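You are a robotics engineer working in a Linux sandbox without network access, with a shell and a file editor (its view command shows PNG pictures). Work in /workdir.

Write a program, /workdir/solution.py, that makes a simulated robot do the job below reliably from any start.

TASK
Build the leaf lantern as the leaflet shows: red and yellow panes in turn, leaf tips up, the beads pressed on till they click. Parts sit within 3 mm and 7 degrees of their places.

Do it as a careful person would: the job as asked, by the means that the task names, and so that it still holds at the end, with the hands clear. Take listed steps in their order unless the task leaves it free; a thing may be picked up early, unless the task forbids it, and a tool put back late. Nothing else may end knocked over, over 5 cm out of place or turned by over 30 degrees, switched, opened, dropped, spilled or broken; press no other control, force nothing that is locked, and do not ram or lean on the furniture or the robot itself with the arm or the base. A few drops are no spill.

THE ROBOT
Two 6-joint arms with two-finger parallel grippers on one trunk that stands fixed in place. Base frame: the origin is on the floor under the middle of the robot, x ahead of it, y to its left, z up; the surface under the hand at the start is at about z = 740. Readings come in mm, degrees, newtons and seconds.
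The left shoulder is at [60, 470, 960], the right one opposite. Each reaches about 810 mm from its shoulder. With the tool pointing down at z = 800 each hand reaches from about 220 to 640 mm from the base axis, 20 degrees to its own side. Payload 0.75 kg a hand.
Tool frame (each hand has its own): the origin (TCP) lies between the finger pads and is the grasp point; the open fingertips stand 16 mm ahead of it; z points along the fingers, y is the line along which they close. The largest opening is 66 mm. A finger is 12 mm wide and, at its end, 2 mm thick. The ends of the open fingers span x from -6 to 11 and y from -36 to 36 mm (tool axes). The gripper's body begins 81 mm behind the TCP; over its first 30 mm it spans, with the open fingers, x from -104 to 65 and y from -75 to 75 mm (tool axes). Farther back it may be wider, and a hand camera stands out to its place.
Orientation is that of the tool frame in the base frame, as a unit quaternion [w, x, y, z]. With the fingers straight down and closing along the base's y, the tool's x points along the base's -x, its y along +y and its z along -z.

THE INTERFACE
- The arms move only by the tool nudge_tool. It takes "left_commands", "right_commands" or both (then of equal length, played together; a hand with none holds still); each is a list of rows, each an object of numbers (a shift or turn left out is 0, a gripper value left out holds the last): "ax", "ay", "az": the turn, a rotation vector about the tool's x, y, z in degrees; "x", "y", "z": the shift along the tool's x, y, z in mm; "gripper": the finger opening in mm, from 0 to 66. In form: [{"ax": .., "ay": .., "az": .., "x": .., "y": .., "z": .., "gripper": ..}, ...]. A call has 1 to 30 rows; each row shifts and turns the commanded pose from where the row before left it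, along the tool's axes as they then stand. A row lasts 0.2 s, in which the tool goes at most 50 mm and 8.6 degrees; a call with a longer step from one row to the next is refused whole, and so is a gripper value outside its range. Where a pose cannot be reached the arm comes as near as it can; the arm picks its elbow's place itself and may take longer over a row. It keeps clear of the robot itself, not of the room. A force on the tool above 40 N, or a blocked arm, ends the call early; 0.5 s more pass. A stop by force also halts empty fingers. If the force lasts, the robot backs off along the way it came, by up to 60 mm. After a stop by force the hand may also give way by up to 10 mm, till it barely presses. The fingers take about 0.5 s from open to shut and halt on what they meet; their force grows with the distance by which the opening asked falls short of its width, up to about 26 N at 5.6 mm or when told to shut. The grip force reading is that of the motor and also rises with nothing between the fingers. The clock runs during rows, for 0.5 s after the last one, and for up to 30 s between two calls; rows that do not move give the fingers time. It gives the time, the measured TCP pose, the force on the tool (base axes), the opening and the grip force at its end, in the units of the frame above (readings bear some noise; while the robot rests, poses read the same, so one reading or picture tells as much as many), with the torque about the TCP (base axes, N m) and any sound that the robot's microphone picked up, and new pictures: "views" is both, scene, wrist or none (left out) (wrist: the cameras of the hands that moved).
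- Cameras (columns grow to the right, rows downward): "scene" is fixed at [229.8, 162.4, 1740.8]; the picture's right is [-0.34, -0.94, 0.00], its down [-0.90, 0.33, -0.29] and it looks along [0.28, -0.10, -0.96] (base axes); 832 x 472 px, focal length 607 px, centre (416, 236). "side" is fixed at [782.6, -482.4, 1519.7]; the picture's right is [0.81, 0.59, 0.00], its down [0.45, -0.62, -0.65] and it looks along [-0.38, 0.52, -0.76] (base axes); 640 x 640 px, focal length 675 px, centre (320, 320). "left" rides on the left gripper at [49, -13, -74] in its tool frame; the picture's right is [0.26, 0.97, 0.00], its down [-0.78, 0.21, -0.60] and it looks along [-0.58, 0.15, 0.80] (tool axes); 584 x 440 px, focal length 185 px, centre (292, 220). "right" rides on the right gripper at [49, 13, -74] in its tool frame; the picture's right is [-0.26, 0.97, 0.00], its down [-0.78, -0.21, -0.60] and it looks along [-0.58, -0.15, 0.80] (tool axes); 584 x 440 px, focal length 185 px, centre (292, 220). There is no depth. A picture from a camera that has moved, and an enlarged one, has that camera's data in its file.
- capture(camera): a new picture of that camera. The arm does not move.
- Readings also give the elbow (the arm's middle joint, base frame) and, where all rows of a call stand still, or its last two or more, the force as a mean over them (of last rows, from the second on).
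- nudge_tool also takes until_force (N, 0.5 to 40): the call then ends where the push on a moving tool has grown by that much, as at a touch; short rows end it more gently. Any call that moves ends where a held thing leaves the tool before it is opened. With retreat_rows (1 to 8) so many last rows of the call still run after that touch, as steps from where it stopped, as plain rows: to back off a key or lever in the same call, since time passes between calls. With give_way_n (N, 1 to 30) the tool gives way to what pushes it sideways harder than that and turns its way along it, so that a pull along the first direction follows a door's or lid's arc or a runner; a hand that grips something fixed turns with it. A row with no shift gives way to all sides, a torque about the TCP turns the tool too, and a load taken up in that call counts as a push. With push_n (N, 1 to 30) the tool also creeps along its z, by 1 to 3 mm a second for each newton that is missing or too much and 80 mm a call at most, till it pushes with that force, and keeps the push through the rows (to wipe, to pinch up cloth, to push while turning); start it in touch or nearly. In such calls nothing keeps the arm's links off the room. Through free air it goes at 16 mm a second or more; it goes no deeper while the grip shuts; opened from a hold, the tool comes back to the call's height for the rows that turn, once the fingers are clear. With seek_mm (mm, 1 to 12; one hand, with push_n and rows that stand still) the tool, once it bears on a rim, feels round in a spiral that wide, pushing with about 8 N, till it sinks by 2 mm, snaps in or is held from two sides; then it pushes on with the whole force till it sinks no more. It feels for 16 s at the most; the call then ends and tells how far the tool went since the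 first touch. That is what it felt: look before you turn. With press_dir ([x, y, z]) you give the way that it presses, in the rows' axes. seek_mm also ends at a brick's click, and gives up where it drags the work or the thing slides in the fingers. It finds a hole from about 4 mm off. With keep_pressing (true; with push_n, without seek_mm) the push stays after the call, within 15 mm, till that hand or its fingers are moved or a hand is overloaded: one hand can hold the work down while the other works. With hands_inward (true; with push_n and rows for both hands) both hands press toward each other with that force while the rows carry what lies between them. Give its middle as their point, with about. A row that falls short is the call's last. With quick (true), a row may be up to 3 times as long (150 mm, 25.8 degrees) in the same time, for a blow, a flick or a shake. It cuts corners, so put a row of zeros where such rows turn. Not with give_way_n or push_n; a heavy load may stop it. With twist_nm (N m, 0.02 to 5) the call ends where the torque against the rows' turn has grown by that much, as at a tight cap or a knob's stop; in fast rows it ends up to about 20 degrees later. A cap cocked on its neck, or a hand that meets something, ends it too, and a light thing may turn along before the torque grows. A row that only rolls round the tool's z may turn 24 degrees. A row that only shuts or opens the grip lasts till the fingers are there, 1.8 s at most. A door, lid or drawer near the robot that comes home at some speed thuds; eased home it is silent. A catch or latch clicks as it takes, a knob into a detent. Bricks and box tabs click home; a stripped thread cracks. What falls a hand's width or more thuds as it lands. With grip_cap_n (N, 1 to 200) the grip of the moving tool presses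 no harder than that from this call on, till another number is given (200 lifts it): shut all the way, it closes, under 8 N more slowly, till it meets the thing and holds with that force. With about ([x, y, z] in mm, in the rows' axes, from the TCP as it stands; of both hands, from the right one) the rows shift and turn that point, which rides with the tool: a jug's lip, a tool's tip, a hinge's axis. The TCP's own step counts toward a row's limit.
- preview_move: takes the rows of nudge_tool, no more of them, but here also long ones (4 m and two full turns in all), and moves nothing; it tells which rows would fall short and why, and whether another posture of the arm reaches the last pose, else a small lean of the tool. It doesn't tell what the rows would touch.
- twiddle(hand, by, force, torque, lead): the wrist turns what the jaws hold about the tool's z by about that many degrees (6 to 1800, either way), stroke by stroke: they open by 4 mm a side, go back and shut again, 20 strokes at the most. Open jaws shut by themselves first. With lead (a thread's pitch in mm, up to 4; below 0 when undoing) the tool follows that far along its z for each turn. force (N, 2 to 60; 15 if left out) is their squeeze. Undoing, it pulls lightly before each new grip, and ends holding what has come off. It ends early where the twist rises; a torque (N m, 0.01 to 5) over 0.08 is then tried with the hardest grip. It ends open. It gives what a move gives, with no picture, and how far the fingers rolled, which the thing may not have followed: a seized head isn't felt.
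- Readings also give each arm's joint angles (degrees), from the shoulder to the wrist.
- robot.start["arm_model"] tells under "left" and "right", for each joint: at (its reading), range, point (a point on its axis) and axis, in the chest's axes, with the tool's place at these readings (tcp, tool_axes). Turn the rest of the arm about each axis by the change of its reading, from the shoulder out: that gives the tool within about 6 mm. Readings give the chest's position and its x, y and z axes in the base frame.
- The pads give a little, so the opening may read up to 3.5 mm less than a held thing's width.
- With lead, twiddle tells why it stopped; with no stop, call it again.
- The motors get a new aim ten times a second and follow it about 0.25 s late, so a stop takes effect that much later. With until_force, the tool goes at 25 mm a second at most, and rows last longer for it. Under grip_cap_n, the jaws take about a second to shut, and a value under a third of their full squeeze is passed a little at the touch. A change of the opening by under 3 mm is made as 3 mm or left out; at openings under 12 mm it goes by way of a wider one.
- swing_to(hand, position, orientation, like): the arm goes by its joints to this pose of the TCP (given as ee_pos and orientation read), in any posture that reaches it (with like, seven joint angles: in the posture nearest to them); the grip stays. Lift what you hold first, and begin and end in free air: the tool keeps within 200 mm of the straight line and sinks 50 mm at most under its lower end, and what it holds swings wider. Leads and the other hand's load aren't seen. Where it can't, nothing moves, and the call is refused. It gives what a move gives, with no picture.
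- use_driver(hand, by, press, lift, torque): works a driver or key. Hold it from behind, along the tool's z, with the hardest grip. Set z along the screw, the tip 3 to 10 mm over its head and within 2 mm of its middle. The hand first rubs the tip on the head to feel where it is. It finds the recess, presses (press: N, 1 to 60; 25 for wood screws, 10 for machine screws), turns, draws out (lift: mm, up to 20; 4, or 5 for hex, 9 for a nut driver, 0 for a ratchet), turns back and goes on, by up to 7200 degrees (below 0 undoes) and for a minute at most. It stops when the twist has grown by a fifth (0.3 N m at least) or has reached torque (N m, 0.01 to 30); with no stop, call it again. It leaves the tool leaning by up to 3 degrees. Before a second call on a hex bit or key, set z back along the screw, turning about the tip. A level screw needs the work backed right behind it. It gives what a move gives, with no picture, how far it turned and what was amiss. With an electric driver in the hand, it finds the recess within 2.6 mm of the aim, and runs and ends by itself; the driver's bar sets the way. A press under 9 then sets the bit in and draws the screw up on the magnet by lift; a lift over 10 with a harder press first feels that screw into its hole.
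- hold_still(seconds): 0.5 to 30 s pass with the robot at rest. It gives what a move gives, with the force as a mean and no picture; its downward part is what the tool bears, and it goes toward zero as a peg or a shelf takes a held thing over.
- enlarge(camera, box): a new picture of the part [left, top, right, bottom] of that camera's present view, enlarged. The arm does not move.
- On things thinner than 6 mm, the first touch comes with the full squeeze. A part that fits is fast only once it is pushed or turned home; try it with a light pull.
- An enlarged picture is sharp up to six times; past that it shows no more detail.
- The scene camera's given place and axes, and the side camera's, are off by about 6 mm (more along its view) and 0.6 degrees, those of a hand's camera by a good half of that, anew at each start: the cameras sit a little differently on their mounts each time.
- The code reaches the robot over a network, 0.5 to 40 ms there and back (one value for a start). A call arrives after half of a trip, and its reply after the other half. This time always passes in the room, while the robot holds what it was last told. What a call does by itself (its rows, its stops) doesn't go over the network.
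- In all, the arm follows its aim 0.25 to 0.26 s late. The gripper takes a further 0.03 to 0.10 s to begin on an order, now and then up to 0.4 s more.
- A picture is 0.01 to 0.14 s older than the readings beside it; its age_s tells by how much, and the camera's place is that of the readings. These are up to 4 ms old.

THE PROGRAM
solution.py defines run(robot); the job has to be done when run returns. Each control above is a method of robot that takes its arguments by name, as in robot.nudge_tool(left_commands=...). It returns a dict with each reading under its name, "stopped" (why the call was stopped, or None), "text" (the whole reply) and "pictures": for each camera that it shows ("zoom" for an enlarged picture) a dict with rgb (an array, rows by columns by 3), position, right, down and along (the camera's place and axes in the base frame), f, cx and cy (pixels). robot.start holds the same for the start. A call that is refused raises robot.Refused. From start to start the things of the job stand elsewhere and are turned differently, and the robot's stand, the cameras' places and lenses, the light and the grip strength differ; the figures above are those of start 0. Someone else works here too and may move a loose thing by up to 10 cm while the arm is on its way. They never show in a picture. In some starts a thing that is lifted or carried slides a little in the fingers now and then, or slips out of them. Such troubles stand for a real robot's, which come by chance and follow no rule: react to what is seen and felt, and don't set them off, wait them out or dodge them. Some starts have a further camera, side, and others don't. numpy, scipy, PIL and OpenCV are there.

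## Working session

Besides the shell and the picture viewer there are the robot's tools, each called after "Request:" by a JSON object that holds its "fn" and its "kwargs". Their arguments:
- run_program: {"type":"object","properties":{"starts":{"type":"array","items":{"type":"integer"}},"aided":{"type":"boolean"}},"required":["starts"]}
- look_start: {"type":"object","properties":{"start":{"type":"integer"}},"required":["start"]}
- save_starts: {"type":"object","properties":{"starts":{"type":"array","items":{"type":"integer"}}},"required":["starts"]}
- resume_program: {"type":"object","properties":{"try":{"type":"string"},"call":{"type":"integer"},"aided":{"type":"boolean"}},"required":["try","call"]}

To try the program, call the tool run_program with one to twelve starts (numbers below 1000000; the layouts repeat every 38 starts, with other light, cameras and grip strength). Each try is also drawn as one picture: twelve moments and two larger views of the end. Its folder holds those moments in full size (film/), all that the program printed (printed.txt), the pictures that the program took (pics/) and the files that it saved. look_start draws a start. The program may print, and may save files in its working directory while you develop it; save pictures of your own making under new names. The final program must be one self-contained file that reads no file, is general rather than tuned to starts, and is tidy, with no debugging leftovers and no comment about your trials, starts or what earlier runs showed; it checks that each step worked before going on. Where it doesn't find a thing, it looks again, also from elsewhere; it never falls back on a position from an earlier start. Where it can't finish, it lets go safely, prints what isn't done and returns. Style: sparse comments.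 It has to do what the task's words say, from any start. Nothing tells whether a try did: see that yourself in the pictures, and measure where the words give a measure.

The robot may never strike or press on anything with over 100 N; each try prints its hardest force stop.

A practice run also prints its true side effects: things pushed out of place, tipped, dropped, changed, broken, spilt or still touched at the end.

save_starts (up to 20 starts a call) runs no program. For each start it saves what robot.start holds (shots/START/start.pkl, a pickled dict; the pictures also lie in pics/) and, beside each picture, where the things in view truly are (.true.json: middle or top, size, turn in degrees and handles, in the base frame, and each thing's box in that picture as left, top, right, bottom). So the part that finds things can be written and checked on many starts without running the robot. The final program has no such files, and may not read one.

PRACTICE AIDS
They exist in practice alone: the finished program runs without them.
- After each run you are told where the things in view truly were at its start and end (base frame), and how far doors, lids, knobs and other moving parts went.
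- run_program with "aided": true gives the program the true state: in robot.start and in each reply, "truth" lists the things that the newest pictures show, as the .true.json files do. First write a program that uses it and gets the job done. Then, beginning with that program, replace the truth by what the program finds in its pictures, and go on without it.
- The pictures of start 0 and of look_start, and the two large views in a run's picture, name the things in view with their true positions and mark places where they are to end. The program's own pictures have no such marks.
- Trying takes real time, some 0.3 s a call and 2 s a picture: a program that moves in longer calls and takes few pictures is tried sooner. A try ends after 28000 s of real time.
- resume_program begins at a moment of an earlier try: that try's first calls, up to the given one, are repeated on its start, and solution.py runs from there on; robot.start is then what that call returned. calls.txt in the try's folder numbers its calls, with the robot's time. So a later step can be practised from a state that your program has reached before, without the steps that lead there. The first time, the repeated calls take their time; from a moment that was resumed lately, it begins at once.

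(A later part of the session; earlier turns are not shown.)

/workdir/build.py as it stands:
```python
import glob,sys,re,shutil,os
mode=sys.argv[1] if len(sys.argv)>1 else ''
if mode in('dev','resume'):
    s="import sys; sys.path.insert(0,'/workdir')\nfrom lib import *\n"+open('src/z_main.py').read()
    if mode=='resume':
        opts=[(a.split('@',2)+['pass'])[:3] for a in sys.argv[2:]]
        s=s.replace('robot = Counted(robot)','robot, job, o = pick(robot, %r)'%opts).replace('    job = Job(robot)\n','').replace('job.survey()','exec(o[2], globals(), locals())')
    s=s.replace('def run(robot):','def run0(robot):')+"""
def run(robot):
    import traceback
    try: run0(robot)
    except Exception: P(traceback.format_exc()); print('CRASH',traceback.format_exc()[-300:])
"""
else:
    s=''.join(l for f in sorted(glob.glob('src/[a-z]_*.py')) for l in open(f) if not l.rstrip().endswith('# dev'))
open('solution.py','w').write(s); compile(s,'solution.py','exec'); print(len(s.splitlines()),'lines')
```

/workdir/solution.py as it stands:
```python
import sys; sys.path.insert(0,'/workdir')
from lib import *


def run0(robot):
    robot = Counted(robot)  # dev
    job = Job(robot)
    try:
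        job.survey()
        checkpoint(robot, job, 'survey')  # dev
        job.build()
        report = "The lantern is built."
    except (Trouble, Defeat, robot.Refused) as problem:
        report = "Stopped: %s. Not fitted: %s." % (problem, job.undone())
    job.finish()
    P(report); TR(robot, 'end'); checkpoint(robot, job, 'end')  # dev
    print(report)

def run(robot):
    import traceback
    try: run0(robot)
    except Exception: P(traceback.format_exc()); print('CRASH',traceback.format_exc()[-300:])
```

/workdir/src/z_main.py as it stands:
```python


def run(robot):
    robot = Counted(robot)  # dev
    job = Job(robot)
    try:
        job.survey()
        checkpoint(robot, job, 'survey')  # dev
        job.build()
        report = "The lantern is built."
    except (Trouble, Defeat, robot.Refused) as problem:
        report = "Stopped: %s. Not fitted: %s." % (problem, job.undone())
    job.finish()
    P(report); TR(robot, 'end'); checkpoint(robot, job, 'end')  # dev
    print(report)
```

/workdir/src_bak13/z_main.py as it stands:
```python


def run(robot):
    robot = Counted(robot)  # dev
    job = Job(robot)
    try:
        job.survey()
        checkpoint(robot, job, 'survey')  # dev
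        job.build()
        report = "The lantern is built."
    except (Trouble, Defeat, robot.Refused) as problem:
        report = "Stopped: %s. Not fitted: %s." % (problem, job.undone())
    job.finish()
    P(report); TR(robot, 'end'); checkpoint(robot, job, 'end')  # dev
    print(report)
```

Request:
{"fn": "run_program", "kwargs": {"starts": [2015,2016,2019,2022,2023,2028,2029,2034,2031,2033,2036,2042], "aided": true}}

```text
start 2015: the program ran to its end; ended at 1313 s after 1039 calls; force stops 0; side effects: none; picture: runs/042_start2015/film.png
truly, at the start (base frame, mm): lantern base middle [482.0, 90.0, 763.0], turned -90.0 degrees; electric tea light middle [317.0, 52.0, 768.0], turned -166.0 degrees; grooved post middle [492.0, 370.0, 809.0], turned -90.0 degrees; grooved post middle [492.0, 315.0, 809.0], turned -90.0 degrees; grooved post middle [492.0, 260.0, 809.0], turned -90.0 degrees; grooved post middle [572.0, 370.0, 809.0], turned -90.0 degrees; grooved post middle [572.0, 315.0, 809.0], turned -90.0 degrees; grooved post middle [572.0, 260.0, 809.0], turned -90.0 degrees; red leaf pane middle [463.0, -55.0, 793.0], turned -90.0 degrees; yellow leaf pane middle [568.0, -55.0, 793.0], turned -90.0 degrees; red leaf pane middle [463.0, -140.0, 793.0], turned -90.0 degrees; yellow leaf pane middle [568.0, -140.0, 793.0], turned -90.0 degrees; red leaf pane middle [463.0, -225.0, 793.0], turned -90.0 degrees; yellow leaf pane middle [568.0, -225.0, 793.0], turned -90.0 degrees; lantern roof middle [377.0, 310.0, 764.0], turned -90.0 degrees; wooden bead middle [329.0, -224.0, 757.0], turned 134.0 degrees
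truly, at the end (base frame, mm): lantern base middle [481.0, 90.0, 763.0], turned -90.0 degrees; electric tea light middle [482.0, 90.0, 791.0], turned -152.0 degrees; grooved post middle [481.0, 152.0, 824.0], turned -150.0 degrees; grooved post middle [428.0, 59.0, 824.0], turned -150.0 degrees; grooved post middle [428.0, 121.0, 824.0], turned -90.0 degrees; grooved post middle [535.0, 59.0, 824.0], turned -150.0 degrees; grooved post middle [535.0, 121.0, 824.0], turned -90.0 degrees; grooved post middle [481.0, 28.0, 824.0], turned -90.0 degrees; red leaf pane middle [508.0, 137.0, 822.0], turned -30.0 degrees; yellow leaf pane middle [454.0, 137.0, 822.0], turned -150.0 degrees; red leaf pane middle [427.0, 89.0, 822.0], turned -90.0 degrees; yellow leaf pane middle [455.0, 43.0, 822.0], turned -30.0 degrees; red leaf pane middle [509.0, 44.0, 822.0], turned -150.0 degrees; yellow leaf pane middle [536.0, 90.0, 822.0], turned -90.0 degrees; lantern roof middle [481.0, 90.0, 883.0], turned -90.0 degrees; wooden bead middle [481.0, 152.0, 882.0], turned -95.0 degrees
The lantern is built.

start 2016: the program ran to its end; ended at 1233 s after 1004 calls; force stops 0; side effects: none; picture: runs/042_start2016/film.png
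truly, at the start (base frame, mm): lantern base middle [482.0, 140.0, 763.0], turned -90.0 degrees; electric tea light middle [350.0, 74.0, 768.0], turned -34.0 degrees; grooved post middle [492.0, 420.0, 809.0], turned -90.0 degrees; grooved post middle [492.0, 365.0, 809.0], turned -90.0 degrees; grooved post middle [492.0, 310.0, 809.0], turned -90.0 degrees; grooved post middle [572.0, 420.0, 809.0], turned -90.0 degrees; grooved post middle [572.0, 365.0, 809.0], turned -90.0 degrees; grooved post middle [572.0, 310.0, 809.0], turned -90.0 degrees; red leaf pane middle [463.0, -5.0, 793.0], turned -90.0 degrees; yellow leaf pane middle [568.0, -5.0, 793.0], turned -90.0 degrees; red leaf pane middle [463.0, -90.0, 793.0], turned -90.0 degrees; yellow leaf pane middle [568.0, -90.0, 793.0], turned -90.0 degrees; red leaf pane middle [463.0, -175.0, 793.0], turned -90.0 degrees; yellow leaf pane middle [568.0, -175.0, 793.0], turned -90.0 degrees; lantern roof middle [377.0, 360.0, 764.0], turned -90.0 degrees; wooden bead middle [495.0, -73.0, 757.0], turned -22.0 degrees
truly, at the end (base frame, mm): lantern base middle [483.0, 139.0, 763.0], turned -90.0 degrees; electric tea light middle [483.0, 140.0, 791.0], turned -4.0 degrees; grooved post middle [537.0, 170.0, 824.0], turned -90.0 degrees; grooved post middle [430.0, 170.0, 824.0], turned -90.0 degrees; grooved post middle [430.0, 108.0, 824.0], turned -150.0 degrees; grooved post middle [537.0, 108.0, 824.0], turned -150.0 degrees; grooved post middle [484.0, 201.0, 824.0], turned -150.0 degrees; grooved post middle [483.0, 77.0, 824.0], turned -90.0 degrees; red leaf pane middle [538.0, 139.0, 822.0], turned -90.0 degrees; yellow leaf pane middle [430.0, 139.0, 822.0], turned -90.0 degrees; red leaf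 pane middle [457.0, 186.0, 822.0], turned 30.0 degrees; yellow leaf pane middle [511.0, 186.0, 822.0], turned -30.0 degrees; red leaf pane middle [457.0, 93.0, 822.0], turned -30.0 degrees; yellow leaf pane middle [511.0, 93.0, 822.0], turned -150.0 degrees; lantern roof middle [484.0, 139.0, 883.0], turned -90.0 degrees; wooden bead middle [430.0, 108.0, 882.0], turned -71.0 degrees
The lantern is built.

start 2019: the program ran to its end; ended at 1362 s after 1062 calls; force stops 0; side effects: none; picture: runs/042_start2019/film.png
truly, at the start (base frame, mm): lantern base middle [482.0, -10.0, 763.0], turned -90.0 degrees; electric tea light middle [315.0, -27.0, 768.0], turned -148.0 degrees; grooved post middle [492.0, 270.0, 809.0], turned -90.0 degrees; grooved post middle [492.0, 215.0, 809.0], turned -90.0 degrees; grooved post middle [492.0, 160.0, 809.0], turned -90.0 degrees; grooved post middle [572.0, 270.0, 809.0], turned -90.0 degrees; grooved post middle [572.0, 215.0, 809.0], turned -90.0 degrees; grooved post middle [572.0, 160.0, 809.0], turned -90.0 degrees; red leaf pane middle [463.0, -155.0, 793.0], turned -90.0 degrees; yellow leaf pane middle [568.0, -155.0, 793.0], turned -90.0 degrees; red leaf pane middle [463.0, -240.0, 793.0], turned -90.0 degrees; yellow leaf pane middle [568.0, -240.0, 793.0], turned -90.0 degrees; red leaf pane middle [463.0, -325.0, 793.0], turned -90.0 degrees; yellow leaf pane middle [568.0, -325.0, 793.0], turned -90.0 degrees; lantern roof middle [377.0, 210.0, 764.0], turned -90.0 degrees; wooden bead middle [311.0, -324.0, 757.0], turned -146.0 degrees
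truly, at the end (base frame, mm): lantern base middle [481.0, -10.0, 763.0], turned -90.0 degrees; electric tea light middle [481.0, -11.0, 791.0], turned -163.0 degrees; grooved post middle [427.0, -41.0, 824.0], turned -149.0 degrees; grooved post middle [427.0, 21.0, 824.0], turned -90.0 degrees; grooved post middle [535.0, -41.0, 824.0], turned 90.0 degrees; grooved post middle [534.0, 21.0, 824.0], turned -90.0 degrees; grooved post middle [481.0, -72.0, 824.0], turned -92.0 degrees; grooved post middle [481.0, 52.0, 824.0], turned -150.0 degrees; red leaf pane middle [454.0, -56.0, 822.0], turned 150.0 degrees; yellow leaf pane middle [508.0, 36.0, 822.0], turned -30.0 degrees; red leaf pane middle [454.0, 36.0, 822.0], turned 30.0 degrees; yellow leaf pane middle [428.0, -11.0, 822.0], turned -90.0 degrees; red leaf pane middle [535.0, -11.0, 822.0], turned -90.0 degrees; yellow leaf pane middle [508.0, -57.0, 822.0], turned -150.0 degrees; lantern roof middle [481.0, -10.0, 884.0], turned 30.0 degrees; wooden bead middle [427.0, -41.0, 882.0], turned -100.0 degrees
The lantern is built.

start 2022: the program ran to its end; ended at 1197 s after 1010 calls; force stops 0; side effects: none; picture: runs/042_start2022/film.png
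truly, at the start (base frame, mm): lantern base middle [532.0, -10.0, 763.0], turned -90.0 degrees; electric tea light middle [388.0, -106.0, 768.0], turned -16.0 degrees; grooved post middle [542.0, 270.0, 809.0], turned -90.0 degrees; grooved post middle [542.0, 215.0, 809.0], turned -90.0 degrees; grooved post middle [542.0, 160.0, 809.0], turned -90.0 degrees; grooved post middle [622.0, 270.0, 809.0], turned -90.0 degrees; grooved post middle [622.0, 215.0, 809.0], turned -90.0 degrees; grooved post middle [622.0, 160.0, 809.0], turned -90.0 degrees; red leaf pane middle [513.0, -155.0, 793.0], turned -90.0 degrees; yellow leaf pane middle [618.0, -155.0, 793.0], turned -90.0 degrees; red leaf pane middle [513.0, -240.0, 793.0], turned -90.0 degrees; yellow leaf pane middle [618.0, -240.0, 793.0], turned -90.0 degrees; red leaf pane middle [513.0, -325.0, 793.0], turned -90.0 degrees; yellow leaf pane middle [618.0, -325.0, 793.0], turned -90.0 degrees; lantern roof middle [397.0, 226.0, 764.0], turned -18.0 degrees; wooden bead middle [589.0, -228.0, 757.0], turned 91.0 degrees
truly, at the end (base frame, mm): lantern base middle [531.0, -10.0, 763.0], turned -90.0 degrees; electric tea light middle [531.0, -9.0, 791.0], turned -1.0 degrees; grooved post middle [532.0, -72.0, 824.0], turned 30.0 degrees; grooved post middle [477.0, 21.0, 824.0], turned -91.0 degrees; grooved post middle [585.0, -40.0, 824.0], turned 89.0 degrees; grooved post middle [585.0, 22.0, 824.0], turned -90.0 degrees; grooved post middle [478.0, -41.0, 824.0], turned -29.0 degrees; grooved post middle [531.0, 52.0, 824.0], turned -150.0 degrees; red leaf pane middle [585.0, -9.0, 822.0], turned -89.0 degrees; yellow leaf pane middle [557.0, 37.0, 822.0], turned -29.0 degrees; red leaf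 pane middle [504.0, 37.0, 822.0], turned -149.0 degrees; yellow leaf pane middle [477.0, -10.0, 822.0], turned -89.0 degrees; red leaf pane middle [505.0, -56.0, 822.0], turned -30.0 degrees; yellow leaf pane middle [558.0, -56.0, 822.0], turned -149.0 degrees; lantern roof middle [531.0, -9.0, 884.0], turned 91.0 degrees; wooden bead middle [477.0, 21.0, 882.0], turned 164.0 degrees
The lantern is built.

start 2023: the program ran to its end; ended at 1142 s after 945 calls; force stops 0; side effects: none; picture: runs/042_start2023/film.png
truly, at the start (base frame, mm): lantern base middle [432.0, 40.0, 763.0], turned -90.0 degrees; electric tea light middle [282.0, 116.0, 768.0], turned 119.0 degrees; grooved post middle [442.0, 320.0, 809.0], turned -90.0 degrees; grooved post middle [442.0, 265.0, 809.0], turned -90.0 degrees; grooved post middle [442.0, 210.0, 809.0], turned -90.0 degrees; grooved post middle [522.0, 320.0, 809.0], turned -90.0 degrees; grooved post middle [522.0, 265.0, 809.0], turned -90.0 degrees; grooved post middle [522.0, 210.0, 809.0], turned -90.0 degrees; red leaf pane middle [413.0, -105.0, 793.0], turned -90.0 degrees; yellow leaf pane middle [518.0, -105.0, 793.0], turned -90.0 degrees; red leaf pane middle [413.0, -190.0, 793.0], turned -90.0 degrees; yellow leaf pane middle [518.0, -190.0, 793.0], turned -90.0 degrees; red leaf pane middle [413.0, -275.0, 793.0], turned -90.0 degrees; yellow leaf pane middle [518.0, -275.0, 793.0], turned -90.0 degrees; lantern roof middle [327.0, 260.0, 764.0], turned -90.0 degrees; wooden bead middle [457.0, -169.0, 757.0], turned -44.0 degrees
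truly, at the end (base frame, mm): lantern base middle [431.0, 41.0, 763.0], turned -90.0 degrees; grooved post middle [378.0, 10.0, 824.0], turned -150.0 degrees; grooved post middle [378.0, 72.0, 824.0], turned -89.0 degrees; grooved post middle [431.0, -21.0, 824.0], turned -90.0 degrees; grooved post middle [485.0, 10.0, 824.0], turned -150.0 degrees; grooved post middle [431.0, 103.0, 824.0], turned -150.0 degrees; grooved post middle [485.0, 72.0, 824.0], turned -90.0 degrees; red leaf pane middle [458.0, 87.0, 822.0], turned -30.0 degrees; yellow leaf pane middle [404.0, 87.0, 822.0], turned -150.0 degrees; red leaf pane middle [377.0, 40.0, 822.0], turned -90.0 degrees; yellow leaf pane middle [405.0, -6.0, 822.0], turned -30.0 degrees; red leaf pane middle [458.0, -5.0, 822.0], turned -150.0 degrees; yellow leaf pane middle [485.0, 41.0, 822.0], turned -90.0 degrees; lantern roof middle [431.0, 41.0, 883.0], turned -90.0 degrees; wooden bead middle [378.0, 10.0, 882.0], turned 89.0 degrees; wooden bead middle [431.0, 103.0, 882.0], turned 135.0 degrees
The lantern is built.

start 2028: the program ran to its end; ended at 1291 s after 1044 calls; force stops 0; side effects: none; picture: runs/042_start2028/film.png
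truly, at the start (base frame, mm): lantern base middle [532.0, 40.0, 763.0], turned -90.0 degrees; electric tea light middle [386.0, -16.0, 768.0], turned 79.0 degrees; grooved post middle [542.0, 320.0, 809.0], turned -90.0 degrees; grooved post middle [542.0, 265.0, 809.0], turned -90.0 degrees; grooved post middle [542.0, 210.0, 809.0], turned -90.0 degrees; grooved post middle [622.0, 320.0, 809.0], turned -90.0 degrees; grooved post middle [622.0, 265.0, 809.0], turned -90.0 degrees; grooved post middle [622.0, 210.0, 809.0], turned -90.0 degrees; red leaf pane middle [513.0, -105.0, 793.0], turned -90.0 degrees; yellow leaf pane middle [618.0, -105.0, 793.0], turned -90.0 degrees; red leaf pane middle [513.0, -190.0, 793.0], turned -90.0 degrees; yellow leaf pane middle [618.0, -190.0, 793.0], turned -90.0 degrees; red leaf pane middle [513.0, -275.0, 793.0], turned -90.0 degrees; yellow leaf pane middle [618.0, -275.0, 793.0], turned -90.0 degrees; lantern roof middle [402.0, 268.0, 764.0], turned 35.0 degrees; wooden bead middle [375.0, -282.0, 757.0], turned -17.0 degrees
truly, at the end (base frame, mm): lantern base middle [531.0, 39.0, 763.0], turned -90.0 degrees; electric tea light middle [531.0, 39.0, 791.0], turned 95.0 degrees; grooved post middle [585.0, 9.0, 824.0], turned -30.0 degrees; grooved post middle [478.0, 8.0, 824.0], turned -150.0 degrees; grooved post middle [531.0, 101.0, 824.0], turned -150.0 degrees; grooved post middle [585.0, 71.0, 824.0], turned -89.0 degrees; grooved post middle [532.0, -23.0, 824.0], turned -89.0 degrees; grooved post middle [477.0, 70.0, 824.0], turned -90.0 degrees; red leaf pane middle [558.0, 86.0, 822.0], turned -30.0 degrees; yellow leaf pane middle [505.0, -7.0, 822.0], turned -30.0 degrees; red leaf pane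 middle [477.0, 39.0, 822.0], turned -90.0 degrees; yellow leaf pane middle [504.0, 86.0, 822.0], turned -150.0 degrees; red leaf pane middle [558.0, -7.0, 822.0], turned -149.0 degrees; yellow leaf pane middle [585.0, 40.0, 822.0], turned -90.0 degrees; lantern roof middle [531.0, 39.0, 883.0], turned 151.0 degrees; wooden bead middle [585.0, 9.0, 882.0], turned -164.0 degrees
The lantern is built.

start 2029: the program ran to its end; ended at 1303 s after 1022 calls; force stops 0; side effects: none; picture: runs/042_start2029/film.png
truly, at the start (base frame, mm): lantern base middle [482.0, 190.0, 763.0], turned -90.0 degrees; electric tea light middle [334.0, 115.0, 768.0], turned 98.0 degrees; grooved post middle [492.0, 470.0, 809.0], turned -90.0 degrees; grooved post middle [492.0, 415.0, 809.0], turned -90.0 degrees; grooved post middle [492.0, 360.0, 809.0], turned -90.0 degrees; grooved post middle [572.0, 470.0, 809.0], turned -90.0 degrees; grooved post middle [572.0, 415.0, 809.0], turned -90.0 degrees; grooved post middle [572.0, 360.0, 809.0], turned -90.0 degrees; red leaf pane middle [463.0, 45.0, 793.0], turned -90.0 degrees; yellow leaf pane middle [568.0, 45.0, 793.0], turned -90.0 degrees; red leaf pane middle [463.0, -40.0, 793.0], turned -90.0 degrees; yellow leaf pane middle [568.0, -40.0, 793.0], turned -90.0 degrees; red leaf pane middle [463.0, -125.0, 793.0], turned -90.0 degrees; yellow leaf pane middle [568.0, -125.0, 793.0], turned -90.0 degrees; lantern roof middle [377.0, 410.0, 764.0], turned -90.0 degrees; wooden bead middle [430.0, -130.0, 757.0], turned 82.0 degrees
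truly, at the end (base frame, mm): lantern base middle [481.0, 190.0, 763.0], turned -89.0 degrees; electric tea light middle [482.0, 190.0, 791.0], turned 113.0 degrees; grooved post middle [427.0, 221.0, 824.0], turned -90.0 degrees; grooved post middle [481.0, 253.0, 824.0], turned -150.0 degrees; grooved post middle [428.0, 159.0, 824.0], turned -150.0 degrees; grooved post middle [536.0, 160.0, 824.0], turned -149.0 degrees; grooved post middle [534.0, 222.0, 824.0], turned -89.0 degrees; grooved post middle [482.0, 128.0, 824.0], turned -89.0 degrees; red leaf pane middle [507.0, 238.0, 822.0], turned -29.0 degrees; yellow leaf pane middle [535.0, 191.0, 822.0], turned -89.0 degrees; red leaf pane middle [508.0, 144.0, 822.0], turned 31.0 degrees; yellow leaf pane middle [456.0, 144.0, 822.0], turned -29.0 degrees; red leaf pane middle [428.0, 190.0, 822.0], turned -89.0 degrees; yellow leaf pane middle [454.0, 237.0, 822.0], turned 31.0 degrees; lantern roof middle [481.0, 190.0, 884.0], turned -89.0 degrees; wooden bead middle [481.0, 253.0, 882.0], turned -8.0 degrees
The lantern is built.

start 2034: the program ran to its end; ended at 1095 s after 905 calls; force stops 0; side effects: none; picture: runs/042_start2034/film.png
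truly, at the start (base frame, mm): lantern base middle [432.0, 90.0, 763.0], turned -90.0 degrees; electric tea light middle [279.0, 169.0, 768.0], turned 109.0 degrees; grooved post middle [442.0, 370.0, 809.0], turned -90.0 degrees; grooved post middle [442.0, 315.0, 809.0], turned -90.0 degrees; grooved post middle [442.0, 260.0, 809.0], turned -90.0 degrees; grooved post middle [522.0, 370.0, 809.0], turned -90.0 degrees; grooved post middle [522.0, 315.0, 809.0], turned -90.0 degrees; grooved post middle [522.0, 260.0, 809.0], turned -90.0 degrees; red leaf pane middle [413.0, -55.0, 793.0], turned -90.0 degrees; yellow leaf pane middle [518.0, -55.0, 793.0], turned -90.0 degrees; red leaf pane middle [413.0, -140.0, 793.0], turned -90.0 degrees; yellow leaf pane middle [518.0, -140.0, 793.0], turned -90.0 degrees; red leaf pane middle [413.0, -225.0, 793.0], turned -90.0 degrees; yellow leaf pane middle [518.0, -225.0, 793.0], turned -90.0 degrees; lantern roof middle [282.0, 322.0, 764.0], turned 157.0 degrees; wooden bead middle [491.0, -108.0, 757.0], turned -96.0 degrees
truly, at the end (base frame, mm): lantern base middle [432.0, 90.0, 763.0], turned -90.0 degrees; electric tea light middle [432.0, 90.0, 791.0], turned 125.0 degrees; grooved post middle [432.0, 152.0, 824.0], turned -150.0 degrees; grooved post middle [379.0, 121.0, 824.0], turned -90.0 degrees; grooved post middle [486.0, 121.0, 824.0], turned -91.0 degrees; grooved post middle [486.0, 59.0, 824.0], turned -151.0 degrees; grooved post middle [378.0, 59.0, 824.0], turned -150.0 degrees; grooved post middle [432.0, 28.0, 824.0], turned -90.0 degrees; red leaf pane middle [459.0, 136.0, 822.0], turned -30.0 degrees; yellow leaf pane middle [405.0, 137.0, 822.0], turned -150.0 degrees; red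 leaf pane middle [378.0, 90.0, 822.0], turned -90.0 degrees; yellow leaf pane middle [406.0, 44.0, 822.0], turned -30.0 degrees; red leaf pane middle [459.0, 44.0, 822.0], turned -150.0 degrees; yellow leaf pane middle [486.0, 90.0, 822.0], turned -90.0 degrees; lantern roof middle [432.0, 90.0, 883.0], turned 150.0 degrees; wooden bead middle [379.0, 121.0, 882.0], turned -163.0 degrees
The lantern is built.

start 2031: the program ran to its end; ended at 1244 s after 1006 calls; force stops 0; side effects: none; picture: runs/042_start2031/film.png
truly, at the start (base frame, mm): lantern base middle [482.0, 90.0, 763.0], turned -90.0 degrees; electric tea light middle [316.0, 47.0, 768.0], turned -154.0 degrees; grooved post middle [492.0, 370.0, 809.0], turned -90.0 degrees; grooved post middle [492.0, 315.0, 809.0], turned -90.0 degrees; grooved post middle [492.0, 260.0, 809.0], turned -90.0 degrees; grooved post middle [572.0, 370.0, 809.0], turned -90.0 degrees; grooved post middle [572.0, 315.0, 809.0], turned -90.0 degrees; grooved post middle [572.0, 260.0, 809.0], turned -90.0 degrees; red leaf pane middle [463.0, -55.0, 793.0], turned -90.0 degrees; yellow leaf pane middle [568.0, -55.0, 793.0], turned -90.0 degrees; red leaf pane middle [463.0, -140.0, 793.0], turned -90.0 degrees; yellow leaf pane middle [568.0, -140.0, 793.0], turned -90.0 degrees; red leaf pane middle [463.0, -225.0, 793.0], turned -90.0 degrees; yellow leaf pane middle [568.0, -225.0, 793.0], turned -90.0 degrees; lantern roof middle [356.0, 304.0, 764.0], turned -149.0 degrees; wooden bead middle [604.0, -226.0, 757.0], turned 164.0 degrees
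truly, at the end (base frame, mm): lantern base middle [482.0, 90.0, 763.0], turned -90.0 degrees; electric tea light middle [481.0, 89.0, 791.0], turned -139.0 degrees; grooved post middle [482.0, 152.0, 824.0], turned -150.0 degrees; grooved post middle [428.0, 59.0, 824.0], turned -150.0 degrees; grooved post middle [428.0, 121.0, 824.0], turned -90.0 degrees; grooved post middle [535.0, 59.0, 824.0], turned -151.0 degrees; grooved post middle [536.0, 121.0, 824.0], turned -90.0 degrees; grooved post middle [481.0, 28.0, 824.0], turned -90.0 degrees; red leaf pane middle [509.0, 136.0, 822.0], turned 149.0 degrees; yellow leaf pane middle [456.0, 136.0, 822.0], turned -150.0 degrees; red leaf pane middle [428.0, 90.0, 822.0], turned -90.0 degrees; yellow leaf pane middle [455.0, 43.0, 822.0], turned -30.0 degrees; red leaf pane middle [509.0, 43.0, 822.0], turned -150.0 degrees; yellow leaf pane middle [536.0, 89.0, 822.0], turned -90.0 degrees; lantern roof middle [482.0, 90.0, 884.0], turned 90.0 degrees; wooden bead middle [428.0, 59.0, 882.0], turned -124.0 degrees
The lantern is built.

start 2033: the program ran to its end; ended at 1388 s after 1170 calls; force stops 0; side effects: none; picture: runs/042_start2033/film.png
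truly, at the start (base frame, mm): lantern base middle [482.0, 90.0, 763.0], turned -90.0 degrees; electric tea light middle [354.0, 34.0, 768.0], turned 106.0 degrees; grooved post middle [492.0, 370.0, 809.0], turned -90.0 degrees; grooved post middle [492.0, 315.0, 809.0], turned -90.0 degrees; grooved post middle [492.0, 260.0, 809.0], turned -90.0 degrees; grooved post middle [572.0, 370.0, 809.0], turned -90.0 degrees; grooved post middle [572.0, 315.0, 809.0], turned -90.0 degrees; grooved post middle [572.0, 260.0, 809.0], turned -90.0 degrees; red leaf pane middle [463.0, -55.0, 793.0], turned -90.0 degrees; yellow leaf pane middle [568.0, -55.0, 793.0], turned -90.0 degrees; red leaf pane middle [463.0, -140.0, 793.0], turned -90.0 degrees; yellow leaf pane middle [568.0, -140.0, 793.0], turned -90.0 degrees; red leaf pane middle [463.0, -225.0, 793.0], turned -90.0 degrees; yellow leaf pane middle [568.0, -225.0, 793.0], turned -90.0 degrees; lantern roof middle [341.0, 289.0, 764.0], turned -143.0 degrees; wooden bead middle [307.0, -269.0, 757.0], turned 15.0 degrees
truly, at the end (base frame, mm): lantern base middle [482.0, 90.0, 763.0], turned -90.0 degrees; electric tea light middle [481.0, 91.0, 791.0], turned 121.0 degrees; grooved post middle [482.0, 153.0, 824.0], turned -150.0 degrees; grooved post middle [428.0, 59.0, 824.0], turned -150.0 degrees; grooved post middle [428.0, 121.0, 824.0], turned -91.0 degrees; grooved post middle [535.0, 59.0, 824.0], turned -150.0 degrees; grooved post middle [535.0, 121.0, 824.0], turned -90.0 degrees; grooved post middle [481.0, 28.0, 824.0], turned -90.0 degrees; red leaf pane middle [508.0, 137.0, 822.0], turned -30.0 degrees; yellow leaf pane middle [454.0, 137.0, 822.0], turned -150.0 degrees; red leaf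 pane middle [428.0, 90.0, 822.0], turned -89.0 degrees; yellow leaf pane middle [455.0, 44.0, 822.0], turned -30.0 degrees; red leaf pane middle [508.0, 43.0, 822.0], turned -150.0 degrees; yellow leaf pane middle [535.0, 91.0, 822.0], turned -90.0 degrees; lantern roof middle [482.0, 90.0, 883.0], turned -150.0 degrees; wooden bead middle [428.0, 121.0, 882.0], turned -165.0 degrees
The lantern is built.

start 2036: the program ran to its end; ended at 1591 s after 1211 calls; force stops 0; side effects: none; picture: runs/042_start2036/film.png
truly, at the start (base frame, mm): lantern base middle [482.0, 90.0, 763.0], turned -90.0 degrees; electric tea light middle [348.0, 57.0, 768.0], turned -102.0 degrees; grooved post middle [492.0, 370.0, 809.0], turned -90.0 degrees; grooved post middle [492.0, 315.0, 809.0], turned -90.0 degrees; grooved post middle [492.0, 260.0, 809.0], turned -90.0 degrees; grooved post middle [572.0, 370.0, 809.0], turned -90.0 degrees; grooved post middle [572.0, 315.0, 809.0], turned -90.0 degrees; grooved post middle [572.0, 260.0, 809.0], turned -90.0 degrees; red leaf pane middle [463.0, -55.0, 793.0], turned -90.0 degrees; yellow leaf pane middle [568.0, -55.0, 793.0], turned -90.0 degrees; red leaf pane middle [463.0, -140.0, 793.0], turned -90.0 degrees; yellow leaf pane middle [568.0, -140.0, 793.0], turned -90.0 degrees; red leaf pane middle [463.0, -225.0, 793.0], turned -90.0 degrees; yellow leaf pane middle [568.0, -225.0, 793.0], turned -90.0 degrees; lantern roof middle [337.0, 317.0, 764.0], turned 110.0 degrees; wooden bead middle [491.0, -128.0, 757.0], turned -10.0 degrees
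truly, at the end (base frame, mm): lantern base middle [482.0, 90.0, 763.0], turned -90.0 degrees; electric tea light middle [483.0, 90.0, 791.0], turned -87.0 degrees; grooved post middle [536.0, 59.0, 824.0], turned -30.0 degrees; grooved post middle [482.0, 152.0, 824.0], turned -150.0 degrees; grooved post middle [428.0, 121.0, 824.0], turned -90.0 degrees; grooved post middle [536.0, 121.0, 824.0], turned -90.0 degrees; grooved post middle [428.0, 59.0, 824.0], turned -150.0 degrees; grooved post middle [482.0, 28.0, 824.0], turned -90.0 degrees; red leaf pane middle [536.0, 90.0, 822.0], turned -90.0 degrees; yellow leaf pane middle [428.0, 90.0, 822.0], turned -90.0 degrees; red leaf pane middle [456.0, 43.0, 822.0], turned -30.0 degrees; yellow leaf pane middle [509.0, 137.0, 822.0], turned -30.0 degrees; red leaf pane middle [455.0, 136.0, 822.0], turned 30.0 degrees; yellow leaf pane middle [509.0, 44.0, 822.0], turned -150.0 degrees; lantern roof middle [482.0, 90.0, 883.0], turned -150.0 degrees; wooden bead middle [482.0, 28.0, 882.0], turned 58.0 degrees
The lantern is built.

start 2042: the program ran to its end; ended at 1522 s after 1168 calls; force stops 0; side effects: none; picture: runs/042_start2042/film.png
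truly, at the start (base frame, mm): lantern base middle [532.0, 190.0, 763.0], turned -90.0 degrees; electric tea light middle [381.0, 246.0, 768.0], turned 119.0 degrees; grooved post middle [542.0, 470.0, 809.0], turned -90.0 degrees; grooved post middle [542.0, 415.0, 809.0], turned -90.0 degrees; grooved post middle [542.0, 360.0, 809.0], turned -90.0 degrees; grooved post middle [622.0, 470.0, 809.0], turned -90.0 degrees; grooved post middle [622.0, 415.0, 809.0], turned -90.0 degrees; grooved post middle [622.0, 360.0, 809.0], turned -90.0 degrees; red leaf pane middle [513.0, 45.0, 793.0], turned -90.0 degrees; yellow leaf pane middle [618.0, 45.0, 793.0], turned -90.0 degrees; red leaf pane middle [513.0, -40.0, 793.0], turned -90.0 degrees; yellow leaf pane middle [618.0, -40.0, 793.0], turned -90.0 degrees; red leaf pane middle [513.0, -125.0, 793.0], turned -90.0 degrees; yellow leaf pane middle [618.0, -125.0, 793.0], turned -90.0 degrees; lantern roof middle [427.0, 410.0, 764.0], turned -90.0 degrees; wooden bead middle [586.0, -150.0, 757.0], turned 52.0 degrees
truly, at the end (base frame, mm): lantern base middle [531.0, 190.0, 763.0], turned -90.0 degrees; electric tea light middle [532.0, 189.0, 791.0], turned 119.0 degrees; grooved post middle [585.0, 221.0, 824.0], turned -90.0 degrees; grooved post middle [477.0, 221.0, 824.0], turned -90.0 degrees; grooved post middle [531.0, 252.0, 824.0], turned -150.0 degrees; grooved post middle [585.0, 159.0, 824.0], turned -150.0 degrees; grooved post middle [531.0, 128.0, 824.0], turned -90.0 degrees; grooved post middle [477.0, 159.0, 824.0], turned -150.0 degrees; red leaf pane middle [558.0, 237.0, 822.0], turned -30.0 degrees; yellow leaf pane middle [585.0, 190.0, 822.0], turned -90.0 degrees; red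 leaf pane middle [478.0, 190.0, 822.0], turned -90.0 degrees; yellow leaf pane middle [504.0, 144.0, 822.0], turned -30.0 degrees; red leaf pane middle [558.0, 143.0, 822.0], turned 30.0 degrees; yellow leaf pane middle [504.0, 236.0, 822.0], turned 30.0 degrees; lantern roof middle [531.0, 190.0, 884.0], turned -90.0 degrees; wooden bead middle [531.0, 128.0, 882.0], turned 12.0 degrees
The lantern is built.
```

```bash
cd /workdir && python3 build.py && python3 lint.py; wc -l solution.py; cmp solution.py clean_v3.py && echo same; for d in runs/042*; do echo == $d; grep -E 'TROUBLE|!!|Stopped|search|SHORT|SLID|miscount|^click' $d/log.txt | grep -vE '!! None heard: (a |[a-z ]*)?(snap|click)' | cut -c1-170; done
```

```text
2496 lines
unused top: []
unused attrs: []
unused in offer ['grasp']
undefined: []
long lines []
dev words []
2496 solution.py
same
== runs/042_start2015
  SHORT [ 1.59 -1.4  18.13 -0.98 -1.   -0.2 ]
  TROUBLE the left arm was stopped
  TROUBLE the bead is not where it was
  search bead []
== runs/042_start2016
  TROUBLE the bead is not where it was
  search bead []
== runs/042_start2019
click right ((0, 0, 15.8), 0, 15, (6, 16))
click right ((0, 0, 15.8), 0, 15, (6, 16))
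== runs/042_start2022
== runs/042_start2023
== runs/042_start2028
  !! stopped in row 1 (right hand): the held thing left the tool; the commanded pose is now the measured one stopped in row 1 (right hand): the held thing left the tool; 
  TROUBLE the bead slipped out of the fingers
  search bead []
== runs/042_start2029
  miscounted [ -0. -20.]
  !! stopped in row 4 (left hand): the held thing left the tool; the commanded pose is now the measured one stopped in row 4 (left hand): the held thing left the tool; th
  TROUBLE the roof slipped out of the fingers
  search roof []
== runs/042_start2031
== runs/042_start2033
click left ((0, 0, 15.8), 0, 0, (2, 16))
== runs/042_start2034
== runs/042_start2036
  TROUBLE no straight way for the right arm
== runs/042_start2042
  SHORT [ 6.24  5.05 17.74  0.4  -1.98  0.7 ]
  TROUBLE the pane is not where it was
  search pane []
  TROUBLE the left hand finds no way there
  TROUBLE the left hand finds no way there
  TROUBLE the left hand finds no way there
click left ((0, 0, 15.8), 0, 15, (6, 16))
click left ((0, 0, 15.8), 0, 0, (2, 16))
click left ((0, 0, 15.8), 0, 0, (2, 16))
```

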